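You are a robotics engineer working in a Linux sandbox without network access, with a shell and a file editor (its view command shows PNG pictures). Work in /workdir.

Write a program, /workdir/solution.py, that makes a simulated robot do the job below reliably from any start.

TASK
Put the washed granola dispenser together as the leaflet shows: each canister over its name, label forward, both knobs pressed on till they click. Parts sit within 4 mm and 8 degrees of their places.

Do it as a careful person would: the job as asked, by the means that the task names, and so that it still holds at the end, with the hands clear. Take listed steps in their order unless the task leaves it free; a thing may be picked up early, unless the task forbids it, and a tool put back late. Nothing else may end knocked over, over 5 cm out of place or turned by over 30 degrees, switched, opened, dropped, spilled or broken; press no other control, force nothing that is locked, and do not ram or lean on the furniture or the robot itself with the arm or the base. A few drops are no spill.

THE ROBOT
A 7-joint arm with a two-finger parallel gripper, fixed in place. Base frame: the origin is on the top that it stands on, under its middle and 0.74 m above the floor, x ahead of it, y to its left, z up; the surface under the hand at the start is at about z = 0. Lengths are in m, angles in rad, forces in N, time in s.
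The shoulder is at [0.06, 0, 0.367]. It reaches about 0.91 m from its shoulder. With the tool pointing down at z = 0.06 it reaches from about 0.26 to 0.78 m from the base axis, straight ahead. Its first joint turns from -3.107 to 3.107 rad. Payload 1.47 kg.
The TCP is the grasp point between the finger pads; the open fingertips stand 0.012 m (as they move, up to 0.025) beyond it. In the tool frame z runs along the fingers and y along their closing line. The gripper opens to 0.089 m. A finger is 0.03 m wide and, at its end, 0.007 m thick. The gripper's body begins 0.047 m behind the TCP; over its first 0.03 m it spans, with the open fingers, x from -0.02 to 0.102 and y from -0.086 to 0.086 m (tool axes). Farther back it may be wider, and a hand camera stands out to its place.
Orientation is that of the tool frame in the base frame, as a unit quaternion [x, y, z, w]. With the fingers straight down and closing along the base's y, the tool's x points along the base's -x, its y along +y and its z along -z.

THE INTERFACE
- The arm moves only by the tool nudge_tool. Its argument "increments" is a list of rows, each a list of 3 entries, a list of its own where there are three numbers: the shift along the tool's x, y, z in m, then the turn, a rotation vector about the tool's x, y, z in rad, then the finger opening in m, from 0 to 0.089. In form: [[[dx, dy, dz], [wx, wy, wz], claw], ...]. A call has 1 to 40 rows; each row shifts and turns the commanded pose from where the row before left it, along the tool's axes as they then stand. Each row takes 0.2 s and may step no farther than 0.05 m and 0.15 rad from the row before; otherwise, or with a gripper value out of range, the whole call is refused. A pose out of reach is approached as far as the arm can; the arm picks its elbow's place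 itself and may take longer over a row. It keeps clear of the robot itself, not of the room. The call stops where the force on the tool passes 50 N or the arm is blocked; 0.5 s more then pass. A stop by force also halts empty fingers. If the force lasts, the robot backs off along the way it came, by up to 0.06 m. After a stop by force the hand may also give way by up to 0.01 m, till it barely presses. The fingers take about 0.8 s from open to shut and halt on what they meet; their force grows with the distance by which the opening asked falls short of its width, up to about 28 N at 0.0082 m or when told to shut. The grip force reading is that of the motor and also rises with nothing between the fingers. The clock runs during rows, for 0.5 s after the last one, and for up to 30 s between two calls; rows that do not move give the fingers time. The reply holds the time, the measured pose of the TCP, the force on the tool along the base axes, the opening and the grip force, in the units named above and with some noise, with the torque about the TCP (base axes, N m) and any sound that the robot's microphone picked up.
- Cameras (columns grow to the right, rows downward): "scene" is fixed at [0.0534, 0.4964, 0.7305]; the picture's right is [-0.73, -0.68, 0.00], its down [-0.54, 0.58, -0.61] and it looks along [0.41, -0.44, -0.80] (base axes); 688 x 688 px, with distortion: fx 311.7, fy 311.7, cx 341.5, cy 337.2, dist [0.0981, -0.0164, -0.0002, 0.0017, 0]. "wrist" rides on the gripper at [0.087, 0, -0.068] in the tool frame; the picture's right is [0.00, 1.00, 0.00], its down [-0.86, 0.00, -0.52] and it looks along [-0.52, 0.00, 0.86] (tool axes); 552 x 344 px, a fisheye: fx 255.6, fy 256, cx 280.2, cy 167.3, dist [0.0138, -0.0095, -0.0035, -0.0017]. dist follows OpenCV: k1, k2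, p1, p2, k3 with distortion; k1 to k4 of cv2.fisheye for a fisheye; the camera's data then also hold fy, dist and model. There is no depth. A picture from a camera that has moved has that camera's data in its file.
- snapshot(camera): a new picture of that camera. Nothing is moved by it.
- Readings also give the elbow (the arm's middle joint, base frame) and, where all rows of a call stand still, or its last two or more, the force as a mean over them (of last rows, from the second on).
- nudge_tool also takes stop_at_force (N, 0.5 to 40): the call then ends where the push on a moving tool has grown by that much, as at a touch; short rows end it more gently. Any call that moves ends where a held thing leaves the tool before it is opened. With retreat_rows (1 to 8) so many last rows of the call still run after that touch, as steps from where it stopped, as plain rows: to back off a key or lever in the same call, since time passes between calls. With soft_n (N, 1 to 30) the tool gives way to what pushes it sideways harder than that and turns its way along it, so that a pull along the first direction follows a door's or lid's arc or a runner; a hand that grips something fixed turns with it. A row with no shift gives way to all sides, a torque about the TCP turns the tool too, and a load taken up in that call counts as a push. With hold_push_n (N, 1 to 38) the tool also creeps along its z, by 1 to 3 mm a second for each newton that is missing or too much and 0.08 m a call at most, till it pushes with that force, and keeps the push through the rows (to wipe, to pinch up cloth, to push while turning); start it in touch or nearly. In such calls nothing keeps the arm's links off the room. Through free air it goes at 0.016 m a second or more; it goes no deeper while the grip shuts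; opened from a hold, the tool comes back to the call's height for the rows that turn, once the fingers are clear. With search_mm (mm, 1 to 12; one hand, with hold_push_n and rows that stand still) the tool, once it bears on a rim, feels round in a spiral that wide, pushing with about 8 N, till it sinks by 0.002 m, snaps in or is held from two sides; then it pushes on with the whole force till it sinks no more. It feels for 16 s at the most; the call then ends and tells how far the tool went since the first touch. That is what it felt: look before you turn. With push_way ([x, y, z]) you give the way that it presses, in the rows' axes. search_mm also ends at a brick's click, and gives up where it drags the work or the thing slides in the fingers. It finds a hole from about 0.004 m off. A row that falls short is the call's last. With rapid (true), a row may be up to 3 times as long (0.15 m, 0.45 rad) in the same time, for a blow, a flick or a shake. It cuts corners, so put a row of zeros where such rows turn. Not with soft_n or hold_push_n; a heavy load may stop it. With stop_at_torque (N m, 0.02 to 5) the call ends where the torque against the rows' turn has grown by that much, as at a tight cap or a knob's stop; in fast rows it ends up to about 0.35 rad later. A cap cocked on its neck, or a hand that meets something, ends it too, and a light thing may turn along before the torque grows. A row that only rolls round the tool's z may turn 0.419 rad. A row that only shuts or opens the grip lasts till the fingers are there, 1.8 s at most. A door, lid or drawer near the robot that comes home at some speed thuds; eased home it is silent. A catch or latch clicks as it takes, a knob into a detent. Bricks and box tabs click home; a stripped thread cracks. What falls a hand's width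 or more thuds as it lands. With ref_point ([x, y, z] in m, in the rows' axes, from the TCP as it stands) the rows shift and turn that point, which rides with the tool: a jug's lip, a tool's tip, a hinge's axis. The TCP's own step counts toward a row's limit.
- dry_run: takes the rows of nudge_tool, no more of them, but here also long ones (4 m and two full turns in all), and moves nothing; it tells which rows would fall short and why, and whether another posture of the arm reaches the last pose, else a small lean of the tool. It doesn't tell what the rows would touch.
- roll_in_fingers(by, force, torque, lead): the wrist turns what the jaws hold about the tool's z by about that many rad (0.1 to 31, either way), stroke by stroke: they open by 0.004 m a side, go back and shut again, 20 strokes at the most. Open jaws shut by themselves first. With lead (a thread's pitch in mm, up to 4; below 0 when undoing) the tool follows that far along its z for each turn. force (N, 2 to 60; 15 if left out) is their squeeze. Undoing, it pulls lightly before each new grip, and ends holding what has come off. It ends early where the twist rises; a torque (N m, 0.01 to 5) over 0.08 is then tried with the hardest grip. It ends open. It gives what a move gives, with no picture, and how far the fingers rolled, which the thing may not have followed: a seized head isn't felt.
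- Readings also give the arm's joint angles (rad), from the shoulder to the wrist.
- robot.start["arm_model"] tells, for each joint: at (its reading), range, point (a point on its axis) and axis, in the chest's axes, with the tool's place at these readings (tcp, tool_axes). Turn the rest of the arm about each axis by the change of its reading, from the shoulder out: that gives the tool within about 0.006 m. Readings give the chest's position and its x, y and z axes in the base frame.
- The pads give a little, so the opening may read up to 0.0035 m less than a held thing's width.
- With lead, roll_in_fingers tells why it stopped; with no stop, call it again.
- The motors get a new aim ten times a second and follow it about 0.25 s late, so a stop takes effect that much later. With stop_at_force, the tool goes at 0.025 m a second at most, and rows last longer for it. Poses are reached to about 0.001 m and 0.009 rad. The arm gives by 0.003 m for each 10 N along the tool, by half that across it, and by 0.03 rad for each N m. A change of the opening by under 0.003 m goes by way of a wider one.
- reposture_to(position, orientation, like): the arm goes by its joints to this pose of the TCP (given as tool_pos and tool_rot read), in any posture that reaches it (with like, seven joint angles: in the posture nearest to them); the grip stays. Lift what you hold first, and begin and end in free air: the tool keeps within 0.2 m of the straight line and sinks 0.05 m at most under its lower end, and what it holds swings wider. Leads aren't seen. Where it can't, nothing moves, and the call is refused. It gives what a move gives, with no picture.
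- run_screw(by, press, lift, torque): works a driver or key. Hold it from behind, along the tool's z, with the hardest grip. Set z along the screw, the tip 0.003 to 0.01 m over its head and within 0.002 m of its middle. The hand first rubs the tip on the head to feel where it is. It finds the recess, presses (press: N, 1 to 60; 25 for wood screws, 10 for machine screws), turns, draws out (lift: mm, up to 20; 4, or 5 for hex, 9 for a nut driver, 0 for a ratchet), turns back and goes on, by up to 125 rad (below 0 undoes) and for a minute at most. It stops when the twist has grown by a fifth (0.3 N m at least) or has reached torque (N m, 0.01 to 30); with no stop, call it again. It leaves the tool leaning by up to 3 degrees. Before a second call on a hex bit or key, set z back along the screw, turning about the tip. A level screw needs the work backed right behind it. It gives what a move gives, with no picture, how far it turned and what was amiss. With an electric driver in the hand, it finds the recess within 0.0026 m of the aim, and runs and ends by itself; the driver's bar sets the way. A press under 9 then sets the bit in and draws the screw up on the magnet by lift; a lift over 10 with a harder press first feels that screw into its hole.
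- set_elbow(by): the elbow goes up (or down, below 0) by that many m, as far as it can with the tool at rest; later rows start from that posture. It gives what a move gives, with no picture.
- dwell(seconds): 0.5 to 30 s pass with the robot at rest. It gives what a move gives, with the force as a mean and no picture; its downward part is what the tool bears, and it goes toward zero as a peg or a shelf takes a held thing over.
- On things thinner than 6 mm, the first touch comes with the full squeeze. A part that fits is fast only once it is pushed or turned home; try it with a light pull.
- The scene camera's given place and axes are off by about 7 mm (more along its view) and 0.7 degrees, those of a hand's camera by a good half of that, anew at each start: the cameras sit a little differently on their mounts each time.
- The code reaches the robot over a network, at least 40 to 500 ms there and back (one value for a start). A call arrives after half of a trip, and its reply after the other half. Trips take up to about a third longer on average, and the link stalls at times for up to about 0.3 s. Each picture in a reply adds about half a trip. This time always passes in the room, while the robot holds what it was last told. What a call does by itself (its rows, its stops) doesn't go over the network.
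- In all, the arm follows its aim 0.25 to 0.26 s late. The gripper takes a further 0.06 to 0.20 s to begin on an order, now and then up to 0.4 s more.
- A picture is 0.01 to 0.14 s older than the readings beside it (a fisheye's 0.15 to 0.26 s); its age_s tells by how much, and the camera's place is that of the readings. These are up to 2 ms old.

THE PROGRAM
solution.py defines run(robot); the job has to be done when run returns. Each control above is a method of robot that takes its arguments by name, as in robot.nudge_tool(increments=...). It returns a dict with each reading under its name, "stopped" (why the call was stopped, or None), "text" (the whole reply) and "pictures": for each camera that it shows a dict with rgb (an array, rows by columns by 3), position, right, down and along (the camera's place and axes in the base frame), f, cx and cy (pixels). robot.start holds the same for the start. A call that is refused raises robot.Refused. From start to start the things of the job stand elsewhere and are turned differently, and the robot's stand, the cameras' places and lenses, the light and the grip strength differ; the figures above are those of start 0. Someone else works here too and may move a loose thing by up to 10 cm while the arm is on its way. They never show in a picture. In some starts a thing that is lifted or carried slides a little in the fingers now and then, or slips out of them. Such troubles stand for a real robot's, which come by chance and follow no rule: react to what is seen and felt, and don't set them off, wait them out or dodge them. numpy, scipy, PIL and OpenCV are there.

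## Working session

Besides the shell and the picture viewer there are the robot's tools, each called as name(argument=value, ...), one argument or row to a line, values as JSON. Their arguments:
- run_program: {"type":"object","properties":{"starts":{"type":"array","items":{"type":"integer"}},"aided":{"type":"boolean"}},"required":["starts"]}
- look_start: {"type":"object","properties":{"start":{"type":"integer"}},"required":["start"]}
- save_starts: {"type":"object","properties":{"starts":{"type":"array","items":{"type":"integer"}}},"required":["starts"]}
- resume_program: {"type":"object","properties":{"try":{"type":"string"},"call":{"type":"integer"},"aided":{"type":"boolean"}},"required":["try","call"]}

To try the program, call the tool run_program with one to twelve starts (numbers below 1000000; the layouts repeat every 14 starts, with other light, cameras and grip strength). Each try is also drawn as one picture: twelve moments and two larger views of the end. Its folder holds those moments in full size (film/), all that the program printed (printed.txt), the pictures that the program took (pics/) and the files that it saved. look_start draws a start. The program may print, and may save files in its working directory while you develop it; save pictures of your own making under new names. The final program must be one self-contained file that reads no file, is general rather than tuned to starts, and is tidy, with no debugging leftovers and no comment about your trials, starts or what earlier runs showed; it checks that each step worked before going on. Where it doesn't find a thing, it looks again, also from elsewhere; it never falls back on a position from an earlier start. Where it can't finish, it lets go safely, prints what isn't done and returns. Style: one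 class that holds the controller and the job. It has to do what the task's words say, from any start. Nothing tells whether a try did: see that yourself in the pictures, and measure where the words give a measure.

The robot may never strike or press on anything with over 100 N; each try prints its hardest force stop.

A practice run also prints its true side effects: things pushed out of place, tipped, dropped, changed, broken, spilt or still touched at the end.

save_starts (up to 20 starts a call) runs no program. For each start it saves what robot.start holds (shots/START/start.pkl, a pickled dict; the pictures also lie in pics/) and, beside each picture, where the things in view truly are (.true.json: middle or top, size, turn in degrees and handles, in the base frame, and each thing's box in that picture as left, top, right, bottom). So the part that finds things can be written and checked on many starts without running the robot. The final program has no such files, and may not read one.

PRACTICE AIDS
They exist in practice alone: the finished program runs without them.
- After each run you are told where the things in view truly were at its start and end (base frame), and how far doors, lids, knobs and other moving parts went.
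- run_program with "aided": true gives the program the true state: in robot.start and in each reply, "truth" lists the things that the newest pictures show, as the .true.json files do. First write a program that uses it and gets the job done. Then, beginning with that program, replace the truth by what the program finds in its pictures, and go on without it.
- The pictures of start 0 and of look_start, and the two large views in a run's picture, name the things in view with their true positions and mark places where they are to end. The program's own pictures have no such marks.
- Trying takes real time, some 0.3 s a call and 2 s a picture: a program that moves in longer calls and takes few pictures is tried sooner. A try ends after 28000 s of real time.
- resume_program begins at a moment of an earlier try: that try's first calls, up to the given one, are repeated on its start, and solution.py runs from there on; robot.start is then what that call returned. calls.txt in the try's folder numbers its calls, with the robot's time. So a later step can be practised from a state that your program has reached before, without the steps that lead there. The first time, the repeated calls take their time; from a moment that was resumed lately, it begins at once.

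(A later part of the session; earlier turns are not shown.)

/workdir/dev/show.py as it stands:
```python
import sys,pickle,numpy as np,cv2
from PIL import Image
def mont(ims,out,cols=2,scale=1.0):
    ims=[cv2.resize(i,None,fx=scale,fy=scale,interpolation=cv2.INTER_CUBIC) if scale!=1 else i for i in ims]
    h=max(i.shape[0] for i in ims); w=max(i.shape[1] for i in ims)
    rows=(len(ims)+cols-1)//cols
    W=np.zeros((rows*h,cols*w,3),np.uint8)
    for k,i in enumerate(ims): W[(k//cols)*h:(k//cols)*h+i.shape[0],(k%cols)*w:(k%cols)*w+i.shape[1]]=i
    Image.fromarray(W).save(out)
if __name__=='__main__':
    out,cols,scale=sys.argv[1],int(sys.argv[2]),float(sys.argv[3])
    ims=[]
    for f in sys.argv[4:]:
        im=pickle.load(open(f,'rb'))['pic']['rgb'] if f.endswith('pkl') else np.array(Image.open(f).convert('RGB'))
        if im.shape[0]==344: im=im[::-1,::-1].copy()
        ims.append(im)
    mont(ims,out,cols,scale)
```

```bash
cd /workdir; cat src/b_vision.py
```

```text
# ---------------------------------------------------------------- how the things look

def ring(half_x, half_y, z, corner=0.0, centre=(0, 0), steps=4):
    """Corners of a level rectangle in mm, rounded by the radius `corner`."""
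    points = []
    for k, (sx, sy) in enumerate(((1, 1), (-1, 1), (-1, -1), (1, -1))):
        for angle in (k + np.linspace(0, 1, steps + 1 if corner else 1)) * np.pi / 2:
            points.append([centre[0] + sx * (half_x - corner) + corner * np.cos(angle),
                           centre[1] + sy * (half_y - corner) + corner * np.sin(angle), z])
    return np.array(points)


def square(half, z, corner=0.0):
    return ring(half, half, z, corner)


def disc(radius, z):
    return ring(radius, radius, z, radius, steps=6)


def block(*limits):
    return np.array(list(product(*np.reshape(limits, (3, 2)))), float)


def turned(points, axis, angle):
    return transform(pose(turn=axis * angle), points)


def walls(*levels, corner=0.0):
    """The four walls of a square tube with levels (inner half, outer half, height)."""
    points = np.vstack([outline for inner, outer, z in levels
                        for outline in (square(inner, z), square(outer, z, corner))])
    wall = points[points[:, 0] > np.abs(points[:, 1]) - 1e-6]
    return [turned(wall, Z, k * np.pi / 2) for k in range(4)]


def upright(half_x, y, low, high):
    """Corners of a rectangle that faces the front."""
    return np.array([[-half_x, y, low], [half_x, y, low], [half_x, y, high], [-half_x, y, high]], float)


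def planes_of(corners):
    return np.unique(ConvexHull(corners).equations.round(6), axis=0)


def stacked(solids):
    """The planes of convex solids as one array, and where each solid's planes begin."""
    return np.concatenate(solids), np.cumsum([0] + [len(planes) for planes in solids[:-1]])


def make_model(solids, marks=(), shade=(), colour=None, clear=False, spacing=3.0):
    """Edge points of a thing made of convex solids (given by their corners, in mm).

    `marks` are printed outlines with the way they face, `shade` are solids that only hide,
    and `colour` names a colour and points that show it. A clear thing hides nothing."""
    lines = [(a, b, way, way) for outline, way in marks for a, b in zip(outline, np.roll(outline, 1, axis=0))]
    for corners in solids:
        hull = ConvexHull(corners)
        for k, neighbours in enumerate(hull.neighbors):
            for other in neighbours[neighbours > k]:
                if hull.equations[k, :3] @ hull.equations[other, :3] < 0.999:
                    a, b = hull.points[np.intersect1d(hull.simplices[k], hull.simplices[other])]
                    lines.append((a, b, hull.equations[k, :3], hull.equations[other, :3]))
    samples = [(a + (b - a) * (k + 0.5) / count, unit(b - a), first, second) for a, b, first, second in lines
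               for count in [round(np.linalg.norm(b - a) / spacing + 0.05)] for k in range(count)]
    points, tangents, first, second = np.array(samples, float).transpose(1, 0, 2)
    bend = (first * second).sum(axis=1)
    printed, smooth = bend > 0.9995, (bend > 0.9) & (bend <= 0.9995)
    planes, starts = stacked([planes_of(corners) for corners in (*solids, *shade)])
    out = unit(first + second)
    angles = np.linspace(0, 2 * np.pi, 16, endpoint=False)[:, None, None] + 0.1
    around = points + 0.3 * (np.cos(angles) * out + np.sin(angles) * np.cross(out, tangents))
    buried = (np.maximum.reduceat(around @ planes[:, :3].T + planes[:, 3], starts, axis=2) < 0).any(axis=2)
    share = buried.mean(axis=0)
    keep = printed | np.where(smooth, ~buried[0], (np.abs(share - 0.5) > 0.04) & (share < 0.9))
    return SimpleNamespace(
        points=points[keep] * MM, tangents=tangents[keep], faces=np.stack([first, second])[:, keep],
        smooth=smooth[keep], clear=clear, corners=np.concatenate(solids) * MM,
        solids=[planes_of(corners * MM) for corners in (shade if clear else (*solids, *shade))],
        colour=colour, order=np.argsort(np.random.default_rng(0).random(keep.sum()) + 0.1 * smooth[keep]))


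def prism(*outlines):
    return np.vstack(outlines)


def stand_model():
    solids = [prism(ring(144.3, 72.9, 0.6, 8), ring(144.3, 72.9, 10.9, 8))]
    marks, shade = [], [block(-17, 17, 35, 66, 0, 122), block(-98, 98, 32, 52, 106, 122)]
    for x in (-CUP_X / MM, CUP_X / MM):
        cup = [*walls((31.2, 33.3, 101.3), (31.2, 33.3, 134.8)), *walls((26, 31.2, 101.3), (26, 31.2, 113.8)),
               block(-16, 16, 31.2, 33.3, 134.8, 158.6)]
        solids += [corners + (x, CUP_Y / MM, 0) for corners in cup]
        shade.append(block(x - 45, x + 45, -53.5, 38.4, 10, 13))
        marks += [(ring(45.1, 46.2, 13.3, centre=(x, -7.6)), Z), (upright(30, -35.6, 101.8, 127.4) + X * x, -Y)]
        marks += [(ring(36, 2, 13.3, centre=(x, 12 * k - 43.6)), Z) for k in range(7)]
    return make_model(solids, marks, shade, spacing=5)


def housing_model():
    inner, outer, top = 26.15, 28.9, 50.1
    solids = [block(side * inner, side * outer, -outer, outer, 0, top) for side in (-1, 1)]
    for wall in ((inner, outer), (-inner, -outer)):
        solids.append(block(-inner, inner, *wall, 0, 21))
        for side in (-1, 1):
            solids.append(block(side * 4.6, side * inner, *wall, 21, 37.6))
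            solids.append(prism(block(side * 4.6, side * inner, *wall, 37.6, 37.6),
                                block(side * 8, side * inner, *wall, top, top)))
    return make_model(solids)


def wheel_model():
    vanes = [turned(block(4, 21.9, -23.9, 23.9, -0.8, 0.8), Y, k * np.pi / 3) for k in range(6)]
    shaft, hub = (turned(prism(disc(radius, front), disc(radius, back)), X, -np.pi / 2)
                  for radius, front, back in ((3.5, -49.3, 29.5), (6, -23.9, 23.9)))
    return make_model([*vanes, shaft], shade=[hub], colour=("red", ring(8, 16, 0)))


MODELS = {
    "stand": stand_model(),
    "leaflet": make_model([np.array([[x, y, z] for x in (-210, 210) for y, z in ((0, 0), (77, 265), (193, 0))])],
                          spacing=12),
    "spout": make_model([*walls((24.4, 28.85, 28.5), (24.4, 28.85, 38.4), corner=3),
                         *walls((14.4, 16.3, 0), (24.4, 25.4, 28.5), corner=1)], colour=("dark", square(17, 30))),
    "housing": housing_model(),
    "wheel": wheel_model(),
    "knob": make_model([prism(disc(17.3, 0.8), disc(17.3, 19.7))], [(disc(11.2, 21.6), Z)],
                       colour=("dark", disc(14, 10))),
    "canister": make_model([prism(square(51.75, 48.6, 7), square(51.75, 135.3, 7)),
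                            prism(square(51.75, 48.6, 7), square(26, 12.4, 2)),
                            prism(square(31.85, 0), square(31.85, 12.6))],
                           [(upright(40, -52.3, 70.2, 115.1), -Y), (square(49.6, 135.3, 5), Z)],
                           colour=("label", upright(28, -52, 78, 107)), clear=True, spacing=5),
    "lid": make_model([prism(square(52.85, 7.5, 8.8), square(52.85, 10.4, 8.8)),
                       prism(square(48.4, 0, 6.8), square(48.4, 7.5, 6.8)), prism(disc(11.1, 10.4), disc(11.1, 30.4))],
                      colour=("dark", square(32, 8))),
}


def middle_of(kind):
    return np.zeros(3) if kind == "wheel" else Z * MODELS[kind].corners[:, 2].max() / 2


def resting(kind, *turns):
    """A pose in which a part lies on the table, its middle over the origin; turns are in degrees."""
    place = np.eye(4)
    for axis, degrees in turns:
        place = pose(turn=axis * np.radians(degrees)) @ place
    low = transform(place, MODELS[kind].corners)[:, 2].min()
    return shifted(place, -transform(place, middle_of(kind)) * (1, 1, 0) - Z * low * (bool(turns) or kind == "wheel"))


# The ways in which each part can lie: the upright one first.
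RESTS = {kind: [resting(kind)] + [resting(kind, *turns) for turns in others] for kind, others in {
    "stand": [], "leaflet": [], "wheel": [],
    "spout": [[(X, 66.2)], [(X, 180)]],
    "housing": [[(X, 90)], [(Y, 90)], [(X, 180)]],
    "knob": [[(X, 90)], [(X, 180)]],
    "canister": [[(Z, 90 * k), (X, 90)] for k in range(4)] + [[(X, 180)]],
    "lid": [[(X, 154.4)], [(Z, 45), (X, 161.5)], [(X, 180)]]}.items()}


# ---------------------------------------------------------------- pictures

FIELD = 1.03
DIRECTIONS = 8


def camera_pose(picture):
    return pose_from_axes(picture["position"], unit(picture["right"]), unit(picture["down"]), unit(picture["along"]))


def contrast_weight(contrast):
    """From 0 for grain to 1 for a clear edge; `contrast` is the relative change for each pixel."""
    contrast = np.maximum(contrast - 0.008, 0)
    return contrast / (contrast + 0.02)


def edge_maps(rgb):
    """For each direction, how near each pixel is to an edge that runs square to it."""
    image = np.log(cv2.GaussianBlur(rgb, (0, 0), 0.8) + 20)
    dx, dy = (cv2.Sobel(image, cv2.CV_32F, *order, scale=1 / 8) for order in ((1, 0), (0, 1)))
    angles = np.arange(DIRECTIONS) * np.pi / DIRECTIONS
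    slopes = [np.sqrt(((dx * float(np.cos(a)) + dy * float(np.sin(a))) ** 2).mean(axis=2)) for a in angles]
    maps = []
    for k, angle in enumerate(angles):
        line = np.zeros((3, 3), np.uint8)
        column, row = round(np.cos(angle)), round(np.sin(angle))
        line[1 + row, 1 + column] = line[1 - row, 1 - column] = 1
        crest = slopes[k] >= cv2.dilate(slopes[k], line)
        thin = crest * contrast_weight(slopes[k] - 1.3 * slopes[k - DIRECTIONS // 2])
        maps.append(np.max([share * cv2.dilate(thin, cv2.getStructuringElement(cv2.MORPH_ELLIPSE, (size, size)))
                            for size, share in ((1, 1), (3, 0.9), (5, 0.65), (7, 0.3))], axis=0))
    return (255 * np.array(maps)).astype(np.uint8)


def make_view(picture, tool, opening, mount_error):
    rgb = picture["rgb"].astype(np.float32)
    hand = np.concatenate([finger_boxes(opening), palm_boxes(opening)[:4]]) + np.array([[-1.5], [1.5]]) * MM
    return SimpleNamespace(
        rgb=rgb, edges=edge_maps(rgb), given=camera_pose(picture), camera=camera_pose(picture) @ mount_error,
        focal=(float(picture["f"]), float(picture["fy"])), dist=[float(k) for k in picture["dist"]],
        centre=(float(picture["cx"]), float(picture["cy"])), tool=tool, hand=box_solids(hand))


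def box_solids(solids):
    return [np.column_stack([np.vstack([np.eye(3), -np.eye(3)]), np.concatenate([-high, low])])
            for low, high in solids]


def pixels_of(view, x, y, z):
    """Columns and rows of points in the camera's frame, and whether they are in the picture."""
    radius = np.sqrt(x * x + y * y) + 1e-9
    angle = np.minimum(np.arctan2(radius, z), 1.3)
    squared, (k1, k2, k3, k4) = angle * angle, view.dist[:4]
    scale = angle * (1 + squared * (k1 + squared * (k2 + squared * (k3 + squared * k4)))) / radius
    column, row = x * scale * view.focal[0] + view.centre[0], y * scale * view.focal[1] + view.centre[1]
    height, width = view.rgb.shape[:2]
    return column, row, (angle < FIELD) & (column > 4) & (column < width - 5) & (row > 4) & (row < height - 5)


def project(view, points):
    column, row, inside = pixels_of(view, *transform(inverse(view.camera), points).T)
    return np.stack([column, row], axis=-1), inside


def hidden(points, eye, place, solids):
    """Which points are hidden from the eye by convex solids that stand at a pose."""
    if not len(solids) or not len(points):
        return np.zeros(len(points), bool)
    planes, starts = stacked(solids)
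    points, eye = transform(inverse(place), points), transform(inverse(place), eye)
    outside = points @ planes[:, :3].T + planes[:, 3] + 0.15 * MM
    rate = unit(eye - points) @ planes[:, :3].T + 1e-12
    reach = -outside / rate
    enter = np.maximum(np.maximum.reduceat(np.where(rate < 0, reach, -np.inf), starts, axis=1), 0)
    leave = np.minimum.reduceat(np.where(rate > 0, reach, np.inf), starts, axis=1)
    return ((leave > enter) & (enter < np.linalg.norm(eye - points, axis=1, keepdims=True))).any(axis=1)


def in_sight(view, points, others):
    """Which points the picture shows, past the hand, the robot's foot and other things."""
    seen = project(view, points)[1]
    screens = [(view.tool, view.hand), (np.eye(4), box_solids(PEDESTAL))]
    for place, solids in screens + [(thing.pose, MODELS[thing.kind].solids) for thing in others]:
        seen[seen] = ~hidden(points[seen], view.camera[:3, 3], place, solids)
    return seen


def facing(model, eyes, chosen=slice(None)):
    """Which edge points can show as edges from eyes given in the thing's frame."""
    first, second = (eyes @ faces.T > (faces * model.points[chosen]).sum(axis=1)
                     for faces in model.faces[:, chosen])
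    return (first ^ second) | (((first & second) | model.clear) & ~model.smooth[chosen])


def visible_edges(view, kind, place, others):
    """Indices of the edge points of a thing that a picture shows."""
    model, eye = MODELS[kind], view.camera[:3, 3]
    chosen = np.flatnonzero(facing(model, transform(inverse(place), eye)))
    points = transform(place, model.points[chosen])
    clear = (points[:, 2] > -0.002) & ~hidden(points, eye, place, model.solids)
    return chosen[clear][in_sight(view, points[clear], others)]


def edge_scores(view, kind, places, chosen):
    """For many poses: the summed evidence of the chosen edge points, and how many could show."""
    model = MODELS[kind]
    local = (inverse(view.camera).astype(np.float32)[:3] @ places).transpose(1, 0, 2)
    x, y, z = local @ np.vstack([model.points[chosen].T, np.ones(len(chosen))]).astype(np.float32)
    dx, dy, dz = local[..., :3] @ model.tangents[chosen].T.astype(np.float32)
    column, row, inside = pixels_of(view, x, y, z)
    distance = np.sqrt(x * x + y * y + z * z)
    receding = (dz + (x * dx + y * dy + z * dz) / distance) / (z + distance + 1e-6)
    direction = np.arctan2(dx - x * receding, y * receding - dy) * (DIRECTIONS / np.pi) + (DIRECTIONS + 0.5)
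    height, width = view.rgb.shape[:2]
    index = ((direction.astype(np.int32) % DIRECTIONS * height + (row + 0.5).astype(np.int32)) * width
             + (column + 0.5).astype(np.int32))
    shown = inside & facing(model, -(local[..., :3] * local[..., 3:]).sum(axis=0), chosen)
    return (view.edges.take(index, mode="clip") * shown).sum(axis=1) / 255, shown.sum(axis=1)


def nearest_edges(view, pixels, normals, reach):
    """How far along each normal the likeliest edge lies, in pixels, and its weight."""
    steps = np.arange(-reach - 2.5, reach + 2.6, 0.25)
    profile = 0
    for side in (-1, 0, 1):
        grid = pixels[:, None] + steps[:, None] * normals[:, None] + side * (normals[:, None, ::-1] * (1, -1))
        profile = profile + cv2.remap(view.rgb, grid.astype(np.float32), None, cv2.INTER_CUBIC) / 3
    slope = 4 * np.sqrt((gaussian_filter1d(profile, 2.5, axis=1, order=1) ** 2).mean(axis=2))
    weight = contrast_weight(slope / (profile.mean(axis=2) + 20))
    crest = (slope > np.roll(slope, 1, axis=1)) & (slope >= np.roll(slope, -1, axis=1)) & (np.abs(steps) <= reach)
    best = np.clip((crest * weight * np.exp(-(steps / reach) ** 2)).argmax(axis=1), 1, len(steps) - 2)
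    each = np.arange(len(best))
    before, top, after = (slope[each, best + k] for k in (-1, 0, 1))
    fraction = np.clip(0.5 * (before - after) / np.minimum(before - 2 * top + after, -1e-9), -0.5, 0.5)
    return steps[best] + 0.25 * fraction, weight[each, best] * crest[each, best]


def freedom(axes, shifts, turns, pivot):
    """Likely small motions, as twists: shifts along and turns about the columns of `axes` through a pivot."""
    axes = np.asarray(axes)[:3, :3].T
    return np.vstack([np.hstack([np.reshape(shifts, (-1, 1)) * axes, np.zeros((3, 3))]),
                      np.reshape(turns, (-1, 1)) * np.hstack([np.cross(pivot, axes), axes])])


def twisted(twists):
    """The motions (4 x 4) of twists."""
    generators = np.zeros(np.shape(twists)[:-1] + (4, 4))
    generators[..., :3, 3] = twists[..., :3]
    generators[..., :3, :3] = np.cross(np.eye(3), twists[..., None, 3:])
    motion = term = np.eye(4)
    for k in range(1, 10):
        term = term @ generators / k
        motion = motion + term
    return motion


def refine(views, things, freedoms, others=(), camera_freedom=None, reaches=(3, 2.5, 2, 1.5, 1.5)):
    """Moves things within their freedoms till their edges meet those in the pictures.

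    Each thing gets its new pose, a score from 0 to 1 and the number of its edge points that
    were in sight. With `camera_freedom` the camera's seat is fitted too, and its change returned."""
    bases = [*freedoms, np.zeros((6, 6)) if camera_freedom is None else camera_freedom]
    starts, cameras = [thing.pose for thing in things], [view.camera for view in views]
    amounts = np.zeros((len(bases), 6))
    for turn, reach in enumerate(reaches):
        if turn in (0, 2):
            chosen = [[visible_edges(view, thing.kind, thing.pose, [t for t in (*things, *others) if t is not thing])
                       for view in views] for thing in things]
        rows, offsets, weights = [np.zeros((0, amounts.size))], [[]], [[]]
        for k, thing in enumerate(things):
            model, evidence = MODELS[thing.kind], 0
            for view, indices in zip(views, chosen[k]):
                if len(indices) < 4:
                    continue
                points = transform(thing.pose, model.points[indices])
                pixels = project(view, points)[0]
                slopes = np.stack([project(view, points + 1e-5 * axis)[0] - pixels for axis in np.eye(3)], 2) / 1e-5
                along = (slopes @ (model.tangents[indices] @ thing.pose[:3, :3].T)[..., None])[..., 0]
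                normals = unit(along[:, ::-1] * (1, -1))
                offset, weight = nearest_edges(view, pixels, normals, reach)
                pull = (normals[:, None] @ slopes)[:, 0]
                row = np.zeros((len(indices), len(bases), 6))
                row[:, k] = np.hstack([pull, np.cross(points, pull)]) @ bases[k].T
                pull, points = pull @ view.camera[:3, :3], transform(inverse(view.camera), points)
                row[:, -1] = -np.hstack([pull, np.cross(points, pull)]) @ bases[-1].T
                rows.append(row.reshape(len(row), -1))
                offsets.append(offset)
                weights.append(weight)
                evidence += (weight * np.exp(-0.5 * offset ** 2)).sum()
            thing.seen = sum(len(indices) for indices in chosen[k])
            thing.score = evidence / (thing.seen + 10)
        rows, offsets, weights = np.concatenate(rows), np.concatenate(offsets), np.concatenate(weights)
        step = np.zeros(amounts.size)
        for _ in range(4):
            trust = weights / (1 + ((offsets - rows @ step) / (0.3 * reach)) ** 2)
            step = np.linalg.solve(rows.T * trust @ rows + np.eye(amounts.size),
                                   rows.T @ (trust * offsets) - amounts.ravel())
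        amounts += step.reshape(amounts.shape)
        motions = [twisted(amount @ basis) for amount, basis in zip(amounts, bases)]
        for thing, start, motion in zip(things, starts, motions):
            thing.pose = motion @ start
        for view, camera in zip(views, cameras):
            view.camera = camera @ motions[-1]
    return motions[-1]


def colours_at(views, points, others):
    """Mean log colour (red, green, blue) at points, over the pictures that show them, near ones first."""
    total, weight = np.zeros(3), 1e-9
    for view in views:
        seen = points[in_sight(view, points, others)]
        if len(seen):
            pixels = project(view, seen)[0]
            column, row = np.rint(pixels).astype(int).T
            area = cv2.contourArea(cv2.convexHull(pixels.astype(np.float32)))
            total, weight = total + area * np.log(view.rgb[row, column] + 10).mean(axis=0), weight + area
    return total / weight


def tint(views, thing, others):
    """How clearly, from 0 to 1, a thing shows the colour that it should."""
    name, points = MODELS[thing.kind].colour
    red, green, blue = colours_at(views, transform(thing.pose, points * MM), others)
    if name == "dark":
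        around = transform(pose(thing.pose[:3, 3] * (1, 1, 0)), disc(1.9 * size_of(thing.kind) / MM, 0) * MM)
        clear = (colours_at(views, around, others)[1] - green - 0.3) / 0.4
    else:
        clear = (red - green - 0.2) / 0.3 if name == "red" else (green - blue) / 0.2
    return float(np.clip(clear, 0, 1))


def sift(views, kind, places, stages, sight=None, order=None):
    """Sifts poses by their edges in stages of (edge points used, poses kept), and gives the best first.

    `sight` tells for each picture which of the poses it shows, `order` which edge points to use."""
    places, kept, first = np.asarray(places, np.float32), np.arange(len(places)), 0
    evidence, shown = np.zeros(len(places)), np.zeros(len(places))
    for count, keep in stages:
        for k, view in enumerate(views):
            chosen = (MODELS[kind].order if order is None else order[k])[first:count]
            batch = kept if sight is None else kept[sight[k][kept]]
            for part in np.array_split(batch, len(batch) * len(chosen) // 16000 + 1):
                found, tried = edge_scores(view, kind, places[part], chosen)
                evidence[part] += found
                shown[part] += tried
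        kept, first = kept[np.argsort(-evidence[kept] / (shown[kept] + 0.25 * count + 1e-3))[:keep]], count
    return kept


def size_of(kind):
    return np.linalg.norm(MODELS[kind].points - middle_of(kind), axis=1).mean()


def on_table(place, shift=0.004, turn=0.08, lift=0.0, tilt=0.0):
    return freedom(np.eye(3), (shift, shift, lift), (tilt, tilt, turn), place[:3, 3])


def search_near(views, thing, basis, counts, others):
    """Moves a thing to the best of a grid of poses: `counts` steps each way along each twist of `basis`."""
    amounts = np.array(list(product(*[range(-count, count + 1) for count in counts])))
    amounts = amounts[np.argsort(np.abs(amounts).sum(axis=1), kind="stable")]
    places = twisted(amounts @ basis) @ thing.pose
    shuffle = np.random.default_rng(0).permutation
    order = [shuffle(visible_edges(view, thing.kind, thing.pose, others)) for view in views]
    thing.pose = places[sift(views, thing.kind, places, ((50, len(places) // 8 + 20), (400, 1)), order=order)[0]]


def fit_on_table(views, kind, place, step, others):
    """Fits a thing from a rough pose, in each of the turns in which it looks nearly the same."""
    rough, variants = new_thing(kind, place), []
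    search_near(views, rough, on_table(place, step / 3, step / 3 / size_of(kind)),
                (3, 3, 0, 0, 0, 0 if kind == "knob" and abs(place[2, 2]) > 0.999 else 3), others)
    for spin in spins(LOOK_ALIKE.get(kind, 1))[:LOOK_ALIKE.get(kind, 1) // SYMMETRY[kind] or 1]:
        thing = new_thing(kind, rough.pose @ spin)
        loose = 0.0 if abs(place[2, 2]) > 0.999 else 1.0
        refine(views, [thing], [on_table(thing.pose, lift=0.001 * loose, tilt=0.03 * loose)], others,
               reaches=(2.5, 2, 1.5))
        if MODELS[kind].colour:
            thing.score *= 0.5 + 0.5 * tint(views, thing, others)
        variants.append(thing)
    return max(variants, key=lambda thing: thing.score)


def find(views, kind, cells, step, others, rests=None, tries=4):
    """The likeliest things of a kind that lie over the given table points, best first."""
    radius, turns = size_of(kind), []
    for rest in rests or RESTS[kind][:1]:
        period = 2 * np.pi / (SYMMETRY[kind] if abs(rest[2, 2]) > 0.999 else 1)
        count = int(period * radius / (1.3 * step)) + 1
        turns += [pose(turn=Z * period * k / count) @ rest for k in range(count)]
    sight = np.array([in_sight(view, cells + Z * (0.015 + middle_of(kind)[2]), others) for view in views])
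    cells, sight, left = cells[sight.any(axis=0)], sight[:, sight.any(axis=0)], [np.zeros((0, 4, 4))]
    for turn in turns if len(cells) else ():
        places = shifted(np.tile(turn.astype(np.float32), (len(cells), 1, 1)), cells)
        left.append(places[sift(views, kind, places, ((20, len(cells) // 12 + 50), (80, 60)), sight)])
    left, found = np.concatenate(left).astype(float), []
    middles = left[:, :3, :3] @ middle_of(kind) + left[:, :3, 3]
    order = sift(views, kind, left, ((400, len(left)),), [in_sight(view, middles + Z * 0.015, others) for view in views])
    while len(order) and len(found) < tries:
        found.append(fit_on_table(views, kind, left[order[0]], step, others))
        order = order[np.linalg.norm(middles[order] - middles[order[0]], axis=1) > max(0.6 * radius, 0.015)]
    return sorted(found, key=lambda thing: -thing.score)


LOOK_ALIKE = {"stand": 2, "housing": 4, "wheel": 2, "canister": 4}


def new_thing(kind, place):
    return SimpleNamespace(kind=kind, pose=place, score=0.0, seen=0, in_hand=None, redness=0.0)


def table_grid(place, half_x, half_y, step):
    """Points on the table round a pose."""
    xs, ys = (np.arange(-half, half + step / 2, step) for half in (half_x, half_y))
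    grid = np.stack(np.meshgrid(xs, ys, [0.0]), axis=-1).reshape(-1, 3)
    return transform(pose(place[:3, 3] * (1, 1, 0), Z * yaw_of(place)), grid)
```

```bash
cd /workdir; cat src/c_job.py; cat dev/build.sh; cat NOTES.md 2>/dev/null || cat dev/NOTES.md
```

```text
# ---------------------------------------------------------------- the controller and the job

class Assembler:
    """Finds the stand and the parts, and fits the parts in the leaflet's order."""

    def __init__(self, robot):
        self.robot = robot
        self.reading = robot.start
        self.arm = arm_from(robot.start)
        self.opening = FULL_OPENING
        self.grasps = {kind: grasps_of(kind) for kind in STEPS}
        self.things = []
        self.stand = None
        self.wall = None
        self.held = None
        self.fitted = {}
        self.mount = inverse(self.tool) @ camera_pose(robot.start["pictures"]["wrist"])
        self.mount_error = np.eye(4)

    # ---- moving

    @property
    def tool(self):
        return pose(self.reading["tool_pos"], Rotation.from_quat(self.reading["tool_rot"]).as_rotvec())

    @property
    def joints(self):
        return np.array(self.reading["joint angles"])

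    def send(self, rows, **options):
        """Runs rows; False if the robot stopped them."""
        for first in range(0, len(rows), 40):
            self.reading = self.robot.nudge_tool(increments=rows[first:first + 40], **options)
            if self.reading["stopped"]:
                return False
        return True

    def move(self, target, step=0.025, touch=None):
        """Goes straight to a pose; with `touch` (N) it ends at a contact. False if stopped."""
        start = self.tool
        shift, turn = target[:3, 3] - start[:3, 3], turn_of(inverse(start) @ target)
        count = int(max(np.linalg.norm(shift) / step, np.linalg.norm(turn) / 0.1)) + 1
        rows = []
        for k in range(count):
            axes = (start @ pose(turn=turn * k / count))[:3, :3]
            rows.append([(shift @ axes / count).tolist(), (turn / count).tolist(), self.opening])
        return self.send(rows, **({"stop_at_force": touch} if touch else {}))

    def settle(self, target, within=0.0004):
        """Takes out what is left of the error after a move through free air."""
        for _ in range(5):
            distance, angle = gap_between(self.tool, target)
            if distance < within and angle < 0.007:
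                return True
            if not self.move(target):
                return False
        return gap_between(self.tool, target)[0] < 0.003

    def rest(self, seconds=0.5):
        """Waits, and gives the mean force on the tool."""
        self.reading = self.robot.dwell(seconds=seconds)
        return np.array(self.reading["force"])

    def grip(self, opening):
        self.opening = float(np.clip(opening, 0, FULL_OPENING))
        self.send([[[0, 0, 0], [0, 0, 0], self.opening]] * 3)

    def clearance(self, joints, tools, opening, load=None, spare_fingers=(), spare_load=(), absent=()):
        """For each posture, the room beyond the least allowed around the arm, the hand and a load.

        `load` is (kind, pose in the tool's frame). The fingers or the load may touch the things
        in `spare_fingers` or `spare_load`; the things in `absent` are not there."""
        def placed(points):
            return points @ tools[:, :3, :3].transpose(0, 2, 1) + tools[:, None, :3, 3]

        centres, radii = arm_spheres(self.arm, joints)
        bodies = [(centres, radii + 0.008, ()),
                  (placed(box_points(palm_boxes(opening), 0.025)), 0.007, ()),
                  (placed(box_points(finger_boxes(opening), 0.015)), 0.001, spare_fingers)]
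        if load:
            points = transform(load[1], box_points(HULLS[load[0]], 0.02))
            bodies.append((placed(points), 0.003, spare_load))
        room = np.full(len(tools), 0.05)
        for points, margin, spared in bodies:
            distance = np.minimum(points[..., 2], distance_to_boxes(points, np.eye(4), PEDESTAL))
            column = np.hypot(*np.moveaxis(points[..., :2] - self.arm.points[0, :2], -1, 0)) - BASE_COLUMN_RADIUS
            distance = np.minimum(distance, np.maximum(column, np.abs(points[..., 2] - 0.26) - 0.18))
            if self.wall is not None:
                distance = np.minimum(distance, (self.wall[:3, 3] - points) @ self.wall[:3, 1])
            for thing in self.things:
                if thing is self.held or any(thing is other for other in (*spared, *absent)):
                    continue
                hull = HULLS[thing.kind]
                reach = np.linalg.norm(np.abs(hull).max(axis=(0, 1))) + np.max(margin) + 0.05
                near = np.linalg.norm(points - thing.pose[:3, 3], axis=-1) < reach
                if near.any():
                    distance[near] = np.minimum(distance[near], distance_to_boxes(points[near], thing.pose, hull))
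            room = np.minimum(room, (distance - margin).min(axis=1))
        return room

    def route_to(self, goal):
        """Postures that lead to the posture `goal` with the most room, straight or over the top."""
        def raised(joints, shoulder, elbow):
            high = joints.copy()
            high[[1, 2, 3]] = shoulder, 0, elbow
            high[0] += joints[2]
            if abs(joints[4]) < 0.7:
                high[5] = np.clip(joints[5] + joints[1] + joints[3] - shoulder - elbow, -1.3, 2.7)
            else:
                high[5] = np.pi - shoulder - elbow
            return high

        def vias(joints):
            tool = forward(self.arm, joints)[0][0]
            ups = np.array([shifted(tool, Z * height) for height in (0.1, 0.2)])
            lifted, reached = solve_joints(self.arm, ups, np.tile(joints, (2, 1)))
            lifted = [q for q in lifted[reached] if np.abs(q - joints).max() < 1.5]
            return [[]] + [[q] for q in lifted + [raised(joints, 0.0, 1.75), raised(joints, 0.0, 1.35)]]

        def room_along(first, second):
            key = (tuple(first), tuple(second))
            if key not in known:
                share = np.linspace(0, 1, int(np.abs(second - first).max() / 0.05) + 3)
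                path = first + share[:, None] * (second - first)
                tools = forward(self.arm, path)[0]
                room = self.clearance(path, tools, max(self.opening, self.reading["opening"]), load)
                from_ends = np.linalg.norm(tools[:, None, :3, 3] - ends[:, :3, 3], axis=2)
                wanted = np.minimum((np.minimum(end_room, 0.03) - 0.005 + 0.2 * from_ends).min(axis=1), 0.03)
                known[key] = (room - wanted).min()
            return known[key]

        start, known = self.joints, {}
        load = (self.held.kind, self.held.in_hand) if self.held else None
        ends = forward(self.arm, [start, goal])[0]
        end_room = self.clearance(np.array([start, goal]), ends, max(self.opening, self.reading["opening"]), load)
        routes = [[start, *out, *back, goal] for out in vias(start) for back in vias(goal)]
        routes.sort(key=lambda route: np.abs(np.diff(route, axis=0))[:, :4].sum() + 0.3 * len(route))
        best, best_room = None, -0.012
        for route in routes:
            room = min(room_along(a, b) for a, b in zip(route, route[1:]))
            if room >= 0:
                return route
            if room > best_room:
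                best, best_room = route, room
        return best

    def travel(self, target, joints):
        """Goes by the joints, clear of all that is known, to a pose in a given posture."""
        route = self.route_to(joints)
        if route is None:
            return False
        for first, second in zip(route, route[1:]):
            for count in range(1, 9):
                shares = np.linspace(0, 1, 2 * count + 1)[:, None]
                places = forward(self.arm, first + shares * (second - first))[0][:, :3, 3]
                if np.linalg.norm(places[1::2] - (places[:-1:2] + places[2::2]) / 2, axis=1).max() < 0.035:
                    break
            for k in range(1, count + 1):
                posture = first + (second - first) * k / count
                last = k == count and second is route[-1]
                tool = target if last else forward(self.arm, posture)[0][0]
                try:
                    self.reading = self.robot.reposture_to(
                        position=tool[:3, 3].tolist(), like=posture.tolist(),
                        orientation=Rotation.from_matrix(tool[:3, :3]).as_quat().tolist())
                except self.robot.Refused:
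                    self.move(tool)
                if self.reading["stopped"]:
                    return False
        distance, angle = gap_between(self.tool, target)
        return distance < 0.01 and angle < 0.05

    # ---- planning

    def rate_paths(self, paths, opening, load, **spared):
        """Costs of short tool paths (candidates x points x 4 x 4) and the postures at their ends.

        Each begins at the work and leads away from it; the load counts from its second point on."""
        joints, good = solve_joints(self.arm, paths[:, 0])
        cost, room = np.zeros(len(paths)), np.full(len(paths), np.inf)
        for k in range(paths.shape[1]):
            if k:
                onward, reached = solve_joints(self.arm, paths[:, k], joints, rounds=10)
                good &= reached & (np.abs(onward - joints).max(axis=1) < 0.7)
                joints = onward
            cost = np.maximum(cost, posture_cost(self.arm, joints))
            if not good.any():
                break
            room[good] = np.minimum(room[good], self.clearance(joints[good], paths[good, k], opening,
                                                               load if k else None, **spared))
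            good &= room > 0
        return np.where(good, cost, np.inf), room, joints

    def plan_look(self, point, distance, slants=(0, 0.3, 0.6), avoid=()):
        """The easiest pose from which the hand camera faces a point, from new sides if it can."""
        cameras, cost = [], []
        for slant in slants:
            for bearing, roll in product(spins(8 if slant else 1), spins(8)):
                turn = bearing @ pose(turn=X * (np.pi + slant)) @ roll
                cameras.append(shifted(turn, point - distance * turn[:3, 2]))
                cost.append(3 * abs(slant - slants[0]))
        cameras = np.array(cameras)
        tools = cameras @ inverse(self.mount)
        rated, room, joints = self.rate_paths(tools[:, None], self.opening, None)
        cost = cost + rated + 0.25 * np.abs(joints - self.joints).sum(axis=1) + 3 * (room < 0.03) + 2 * (1 + tools[:, 2, 2])
        for place in avoid:
            cost += 8 * np.maximum(1 - np.linalg.norm(cameras[:, :3, 3] - place, axis=1) / (0.6 * distance), 0)
        best = cost.argmin()
        return (tools[best], joints[best]) if np.isfinite(cost[best]) else None

    def plan_pick(self, thing, grasp):
        """The best way to take a part by a grasp: cost, the part's pose, the way out, its posture."""
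        options, paths = [], []
        for spin in spins(SYMMETRY[thing.kind]):
            tool = thing.pose @ spin @ grasp.tool
            for way in (Z, -tool[:3, 2])[:2 if grasp.lean else 1]:
                options.append(thing.pose @ spin)
                paths.append([tool] + [shifted(tool, Z * 0.012 + way * d) for d in (0, 0.03, 0.06, 0.09)])
        paths = np.array(paths)
        cost, room, joints = self.rate_paths(paths, grasp.width + grasp.slack, (thing.kind, inverse(grasp.tool)),
                                             spare_fingers=[thing], spare_load=[thing])
        cost += 1.5 * np.clip(1 - room / 0.012, 0, 1) ** 2
        best = cost.argmin()
        return SimpleNamespace(cost=cost[best], part=options[best], path=paths[best], joints=joints[best])

    def plan_fit(self, thing, side, in_hand, width):
        """The best way to bring a held part to its seat: cost, the symmetry used, the hover pose."""
        seat, way = self.seat(thing.kind, side), self.way_out(thing.kind)
        turns = spins(SYMMETRY[thing.kind])
        tools = np.array([seat @ spin @ inverse(in_hand) for spin in turns])
        first = self.release_height(thing.kind, tools[0], width) + 0.002
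        paths = np.stack([shifted(tools, way * (first + d)) for d in (0, 0.03, HOVER[thing.kind])], axis=1)
        stack = [self.stand] + [part for (_, at), part in self.fitted.items() if at == side]
        inside = [self.fitted["housing", side]] if thing.kind == "wheel" else []
        cost, _, joints = self.rate_paths(paths, width + RELEASE[thing.kind], (thing.kind, in_hand),
                                          spare_fingers=inside, spare_load=stack, absent=[thing])
        if thing.kind == "knob":
            cost += 2 * np.abs(tools[:, 2, 1]) + 2 * (1 + tools[:, 2, 2])
        best = cost.argmin()
        return SimpleNamespace(cost=cost[best], spin=turns[best], hover=paths[best, -1], joints=joints[best])

    def plan(self, thing, side):
        """The grasp that serves best for both taking and fitting a part, with its pick."""
        best, least = None, np.inf
        for grasp in sorted(self.grasps[thing.kind], key=lambda grasp: grasp.cost):
            if grasp.cost >= least:
                break
            pick = self.plan_pick(thing, grasp)
            if grasp.cost + pick.cost < least:
                cost = grasp.cost + pick.cost + self.plan_fit(thing, side, inverse(grasp.tool), grasp.width).cost
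                if cost < least:
                    best, least = SimpleNamespace(grasp=grasp, pick=pick, cost=cost), cost
        return best

    def seat(self, kind, side):
        """Where a part is to end."""
        return self.stand.pose @ pose((side * CUP_X, CUP_Y, 0)) @ SEATS[kind]

    def way_out(self, kind):
        return -self.stand.pose[:3, 1] if kind == "knob" else Z

    @staticmethod
    def release_height(kind, tool, width):
        """How far over its seat a part is let go: the fingers on a spout end at the cup's rim."""
        if kind != "spout":
            return 0.0
        return max(CUP_RIM + 0.001 - transform(tool, box_points(finger_boxes(width), 0.05))[:, 2].min(), 0.0)
#!/bin/bash
cd /workdir; cat src/a_geometry.py src/b_vision.py src/c_job.py dev/truthlib.py > dev/lib.py
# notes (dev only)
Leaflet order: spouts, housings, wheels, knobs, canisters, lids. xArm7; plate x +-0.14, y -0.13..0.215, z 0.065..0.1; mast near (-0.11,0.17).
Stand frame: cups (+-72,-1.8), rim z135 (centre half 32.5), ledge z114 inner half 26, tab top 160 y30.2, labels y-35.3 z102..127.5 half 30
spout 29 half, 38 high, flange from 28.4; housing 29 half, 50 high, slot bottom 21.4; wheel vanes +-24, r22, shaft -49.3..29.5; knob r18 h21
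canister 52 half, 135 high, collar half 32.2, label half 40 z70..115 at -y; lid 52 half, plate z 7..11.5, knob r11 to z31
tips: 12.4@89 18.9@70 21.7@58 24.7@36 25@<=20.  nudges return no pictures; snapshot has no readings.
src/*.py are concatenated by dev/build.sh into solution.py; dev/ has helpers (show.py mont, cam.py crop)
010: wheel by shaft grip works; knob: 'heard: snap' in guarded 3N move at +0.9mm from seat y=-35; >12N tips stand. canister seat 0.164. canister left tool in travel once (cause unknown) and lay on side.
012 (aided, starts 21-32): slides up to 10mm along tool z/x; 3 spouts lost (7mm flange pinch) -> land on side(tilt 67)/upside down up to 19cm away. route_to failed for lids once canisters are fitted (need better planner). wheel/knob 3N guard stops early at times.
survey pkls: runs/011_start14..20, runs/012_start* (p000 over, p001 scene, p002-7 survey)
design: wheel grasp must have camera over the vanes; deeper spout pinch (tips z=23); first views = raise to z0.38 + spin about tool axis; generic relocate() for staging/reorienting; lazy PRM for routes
```

```bash
cd /workdir; cat dev/h4.py; cat dev/truthlib.py; cat dev/vt.py; cat dev/t.py; cat dev/pv.py
```

```text
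LOG=open('log.txt','a',buffering=1)
def log(*a): print(*[np.round(x,4) if isinstance(x,(np.ndarray,float)) else x for x in a],file=LOG)
class Dev(Assembler):
    n=0
    def snap(self,tag,cam='wrist'):
        self.rest()
        r=self.robot.snapshot(camera=cam); pic=dict(r['pictures'][cam]); self.truth=r.get('truth') or []
        rec=dict(pic={k:v for k,v in pic.items() if k!='rgb'},png=cv2.imencode('.png',pic['rgb'])[1].tobytes(),tool=self.tool,opening=self.reading['opening'],truth=self.truth,tag=tag,
                 things=[(t.kind,t.pose,t.colour) for t in self.things],held=None if not self.held else (self.held.kind,self.held.in_hand),joints=self.joints)
        pickle.dump(rec,open('p%03d_%s.pkl'%(self.n,tag),'wb')); self.n+=1
        return pic
    def tr(self,kind,near):
        c=[t for t in self.truth if KIND[t['name']]==kind]
        if not c: return None
        t=min(c,key=lambda t:np.linalg.norm(np.array(t['centre'])-near))
        return t if np.linalg.norm(np.array(t['centre'])-near)<0.15 else None
    def rel(self,kind,near):
        t=self.tr(kind,near)
        if t: log('   truth',kind,'in stand',1000*transform(inverse(self.stand.pose),t['centre']),'yaw',t['yaw']-np.degrees(yaw_of(self.stand.pose)),'tilt',t['tilt'],t['foot_top_z'])
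    def state(self,tag):
        r=self.reading; log('  ',tag,'t',r['t'],'F',r['force'],'op',r['opening'],r['grasp_force'],str(r['stopped'])[:18],[l[:60] for l in r['text'].split('\n') if not re.match(r'(t|tool_pos|tool_rot|force|ft_torque|opening|grasp_force|joint angles|elbow|joints allow.*|stopped in.*|chest.*):',l)])
    def lost(self,tag):
        if self.reading['opening']>0.001 and 'left the tool' not in str(self.reading['stopped']): return False
        log('LOST',tag,self.held.kind,'t',self.reading['t'],'tool',self.tool[:3,3],self.reading['text'][-300:])
        thing=self.held; self.held=None; at=self.tool[:3,3].copy(); self.snap('lost'); self.rest(2); self.snap('lost','scene'); self.grip(0.089)
        self.move(shifted(self.tool,Z*0.05)); at[2]=0
        v=self.plan_look(at,0.42)
        if v: self.travel(*v); self.snap('lost')
        for t in self.truth:
            if KIND[t['name']]==thing.kind: log('   lies',t['centre'],t['yaw'],t['tilt'],t['foot_top_z'])
        self.things=[t for t in self.things if t is not thing]; self.merge()
        return True
    def slide(self,tag):
        P=self.tool@self.held.in_hand; c=transform(P,CENTRE[self.held.kind]); t=self.tr(self.held.kind,c)
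        if t: log('  ',tag,'t',self.reading['t'],'off(tool)',np.round(1000*(np.array(t['centre'])-c)@self.tool[:3,:3],1),'tilt',t['tilt'],'op',self.reading['opening'])
        return np.array(t['centre'])-c if t else np.zeros(3)
    def do(self,thing,side):
        kind=thing.kind; plan=self.plan(thing,side)
        if plan is None: log('NO PLAN',kind); return
        g=plan.grasp; log(kind,side,'lean',np.degrees(g.lean),'cost',plan.cost)
        self.grip(g.width+g.slack)
        if not self.travel(plan.pick.path[-1],plan.pick.joints): log('  travel failed',self.reading['stopped'])
        self.snap('pick_'+kind)
        t=self.tr(kind,thing.pose[:3,3]); new=thing_from_truth(t).pose
        if gap_between(new,thing.pose)[0]>0.003:
            log('MOVED',gap_between(new,thing.pose)); thing.pose=new; return self.do(thing,side)
        path=plan.pick.path
        self.move(path[2]); self.move(path[0],step=0.004,touch=4); self.settle(path[0],0.0007)
        self.snap('near_'+kind)
        t=self.tr(kind,thing.pose[:3,3]); new=thing_from_truth(t).pose
        if gap_between(new,thing.pose)[0]>0.003:
            log('MOVED late',gap_between(new,thing.pose)); thing.pose=new; self.move(path[1]); self.move(path[-1]); return self.do(thing,side)
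        self.grip(0); self.state('gripped')
        thing.in_hand=inverse(g.tool); self.held=thing
        if self.lost('grip'): return
        self.move(path[1],step=0.005)
        if self.lost('lift1'): return
        self.move(path[-1])
        if self.lost('lift2'): return
        self.snap('held_'+kind); self.slide('held')
        fit=self.plan_fit(thing,side,thing.in_hand,g.width)
        if not self.travel(fit.hover,fit.joints): log('  travel failed',self.reading['stopped'])
        if self.lost('travel'): return
        self.snap('hover_'+kind); seat=self.seat(kind,side); off=self.slide('hover')
        if np.linalg.norm(off)>0.0025: thing.in_hand=inverse(self.tool)@shifted(self.tool@thing.in_hand,off)
        tool=seat@fit.spin@inverse(thing.in_hand); way=self.way_out(kind)
        tool=shifted(tool,way*self.release_height(kind,tool,g.width))
        entry={'spout':0.008,'housing':0.016,'wheel':0.05,'knob':0.022,'canister':0.017,'lid':0.013}[kind]
        self.move(shifted(tool,way*entry),step=0.01); self.settle(shifted(tool,way*entry))
        if self.lost('entry'): return
        self.snap('entry_'+kind); self.slide('entry')
        self.move(shifted(tool,-way*(0 if kind=='spout' else 0.004)),step=0.0015,touch=3); self.state('down')
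        log('   above seat',1000*(self.tool-tool)[:3,3]@self.stand.pose[:3,:3])
        if self.lost('down'): return
        self.snap('down_'+kind)
        self.grip(g.width+RELEASE[kind]); self.held=None
        thing.pose=seat@fit.spin
        self.move(shifted(self.tool,way*0.03),step=0.008); self.move(shifted(tool,way*HOVER[kind]))
        self.snap('done_'+kind); self.rel(kind,seat[:3,3]); self.fitted[kind,side]=thing
    def merge(self):
        for t in self.truth:
            if t['name'] not in KIND: log('OTHER',t); continue
            n=thing_from_truth(t)
            if not any(o.kind==n.kind and np.linalg.norm(o.pose[:3,3]-n.pose[:3,3])<0.03 for o in self.things): self.things.append(n)
    def survey(self):
        self.truth=self.robot.start['truth']; self.merge()
        self.move(shifted(self.tool,Z*0.12))
        self.travel(*self.plan_look(self.tool[:3,3]*[1,1,0],0.55)); self.snap('over'); self.merge()
        self.snap('scene','scene'); self.merge()
        self.stand=[t for t in self.things if t.kind=='stand'][0]; self.wall=self.stand.pose@pose((0,0.38,0))
        if not any(t.kind=='leaflet' for t in self.things): self.things.append(SimpleNamespace(kind='leaflet',pose=self.stand.pose@pose((0.38,0.18,0)),colour=None))
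        for x,y in [(0,-0.14),(-0.3,-0.12),(-0.3,0.12),(0,0.14),(0.3,0.12),(0.3,-0.12)]:
            p=transform(self.stand.pose,[x,y,0]); r=np.hypot(*p[:2]); p*=np.clip(r,0.33,0.75)/r
            v=self.plan_look(p,0.45)
            if v is None: log('no view',x,y); continue
            log('view',x,y,self.travel(*v),self.joints,self.tool[:3,3]); self.snap('survey'); self.merge()
        log(len(self.things),'things')
    def run(self):
        self.survey()
        for kind in STEPS:
            parts=sorted([t for t in self.things if t.kind==kind],key=lambda t:(t.colour=='green',(inverse(self.stand.pose)@t.pose)[0,3]))
            for side,t in zip((-1,1),parts):
                if kind=='spout' or ({'housing':'spout','wheel':'housing','knob':'wheel','canister':'housing','lid':'canister'}[kind],side) in self.fitted: self.do(t,side)
CENTRE=dict(spout=[0,0,.019],housing=[0,0,.025],wheel=[0,-.01,0],knob=[0,0,.0105],canister=[0,0,.0675],lid=[0,0,.0155])
def run(robot): Dev(robot).run()
import re,json,pickle
KIND={'black spout':'spout','wheel housing':'housing','paddle wheel':'wheel','ribbed knob':'knob','granola canister':'canister','muesli canister':'canister','canister lid':'lid','dispenser stand':'stand','leaflet':'leaflet'}
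def thing_from_truth(t):
    k=KIND[t['name']]; c=np.array(t['centre']); T=pose((c[0],c[1],0),Z*np.radians(t['yaw']))
    if k=='wheel': T=T@pose((0,0.010,WHEEL_AXIS_HEIGHT))
    if k=='leaflet': T=T@pose((0,-0.0965,0))
    return SimpleNamespace(kind=k,pose=T,colour={'granola canister':'orange','muesli canister':'green'}.get(t['name']),in_hand=None)
def offline_truth(i):
    T={}
    for c in ['scene','wrist']:
        for t in json.load(open(f'/workdir/shots/{i}/pics/000_{c}.true.json'))['things']: T[(t['name'],tuple(t['centre']))]=t
    th=[thing_from_truth(t) for t in T.values()]
    if not any(t.kind=='stand' for t in th):
        th.append(thing_from_truth(dict(name='dispenser stand',**{2:dict(centre=[0.5,-0.171,0],yaw=180),12:dict(centre=[0.4,0.171,0],yaw=0)}[i])))
    st=[t for t in th if t.kind=='stand'][0]
    if not any(t.kind=='leaflet' for t in th):
        th.append(SimpleNamespace(kind='leaflet',pose=st.pose@pose((0.38,0.18,0)),colour=None))
    return th
import os; os.environ["OMP_NUM_THREADS"]=os.environ["OPENBLAS_NUM_THREADS"]="1"
import sys,glob,time,os
sys.path.insert(0,'/workdir/dev')
import lib
from lib import *
from pv import loadrec
from show import mont
np.set_printoptions(precision=2,suppress=True,linewidth=170)
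def rview(f,err=np.eye(4)):
    r=loadrec(f); v=make_view(r['pic'],r['tool'],r['opening'],err); v.rec=r; v.name=f; return v
def draw(v,things,others=(),centre=None,size=None,out=550,gam=0.6):
    im=(255*(v.rgb/255)**gam).astype(np.uint8)
    if centre is None: s=out/552; uv=np.array([275.5,171.5]); shape=(out,int(out*344/552))
    else: uv=project(v,np.array([centre]))[0][0]; s=out/(size/np.linalg.norm(centre-v.camera[:3,3])*255); shape=(out,out)
    M=np.array([[-s,0,shape[0]/2+s*uv[0]],[0,-s,shape[1]/2+s*uv[1]]]); im=cv2.warpAffine(im,M,shape,flags=cv2.INTER_CUBIC)
    for t in things:
        i=visible_edges(v,t.kind,t.pose,[o for o in (*things,*others) if o is not t])
        for u in project(v,transform(t.pose,lib.MODELS[t.kind].points[i]))[0]@M[:,:2].T+M[:,2]: cv2.circle(im,tuple(np.round(u*4).astype(int)),5 if centre is not None else 2,(255,0,255),-1,cv2.LINE_AA,2)
    return im
def truth_things(views):
    T={}
    for v in views:
        for t in v.rec['truth']: T[(t['name'],tuple(np.round(t['centre'],2)))]=t
    out=[]
    for t in T.values():
        n=thing_from_truth(t)
        if not any(o.kind==n.kind and np.linalg.norm(o.pose[:3,3]-n.pose[:3,3])<0.01 for o in out): out.append(n)
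    return out
def flat(t,s=0.003,a=0.05): return freedom(np.eye(3),(s,s,0),(0,0,a),t.pose[:3,3])
CAMF=freedom(np.eye(3),[0.004]*3,[0.008]*3,np.zeros(3))
def survey_views(d,err=np.eye(4)): return [rview(f,err) for f in sorted(glob.glob(d+'/p00[0-7]_[os][vu]*.pkl'))]
from vt import *
HE=pickle.load(open('he.pkl','rb'))
def free_cells(cells,things,margin):
    d=distance_to_boxes(cells+Z*0.07,np.eye(4),PEDESTAL)+0.04
    for t in things: d=np.minimum(d,distance_to_boxes(cells+Z*0.008,t.pose,HULLS[t.kind]))
    return cells[d>margin]
for d in sorted(HE)[int(sys.argv[1])::2]:
    V=survey_views(d,HE[d]); th=truth_things(V); st=[t for t in th if t.kind=='stand']; fixed=[t for t in th if t.kind in('stand','leaflet')]
    cells=free_cells(table_grid(st[0].pose@pose((0.03,0.0,0)),0.55,0.32,0.006),fixed,0.012); out=d[-2:]; t0=time.time()
    for kind in STEPS:
        F=find(V,kind,cells,0.006,fixed); out+=' |'+kind[:3]
        for f in F[:4]:
            n=min(th,key=lambda t:np.linalg.norm(t.pose[:3,3]-f.pose[:3,3])); e=np.linalg.norm(n.pose[:3,3]-f.pose[:3,3]); per=2*np.pi/SYMMETRY[kind]
            a=abs(wrapped((yaw_of(n.pose)-yaw_of(f.pose))*SYMMETRY[kind]))/SYMMETRY[kind]
            out+=' %02d'%(100*f.score)+('' if n.kind==kind and e<0.004 and (a<0.06 or kind=='knob') else ('?' if n.kind==kind and e<0.01 else n.kind[0].upper() if e<0.06 else 'x'))
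    print(out,round(time.time()-t0),flush=True)
import sys,pickle,numpy as np,cv2
sys.path.insert(0,'/workdir/dev')
from show import mont
def loadrec(f):
    r=pickle.load(open(f,'rb')); r['pic']=dict(r['pic']); r['pic']['rgb']=cv2.imdecode(np.frombuffer(r['png'],np.uint8),1); return r
if __name__=='__main__':
    out,cols,scale=sys.argv[1],int(sys.argv[2]),float(sys.argv[3]); ims=[]
    for f in sys.argv[4:]:
        im=loadrec(f)['pic']['rgb']
        if im.shape[0]==344: im=im[::-1,::-1].copy()
        im=im.copy(); cv2.putText(im,f.split('/')[-1][:-4],(4,338),0,0.45,(255,255,0),1); ims.append(im)
    mont(ims,out,cols,scale)
```

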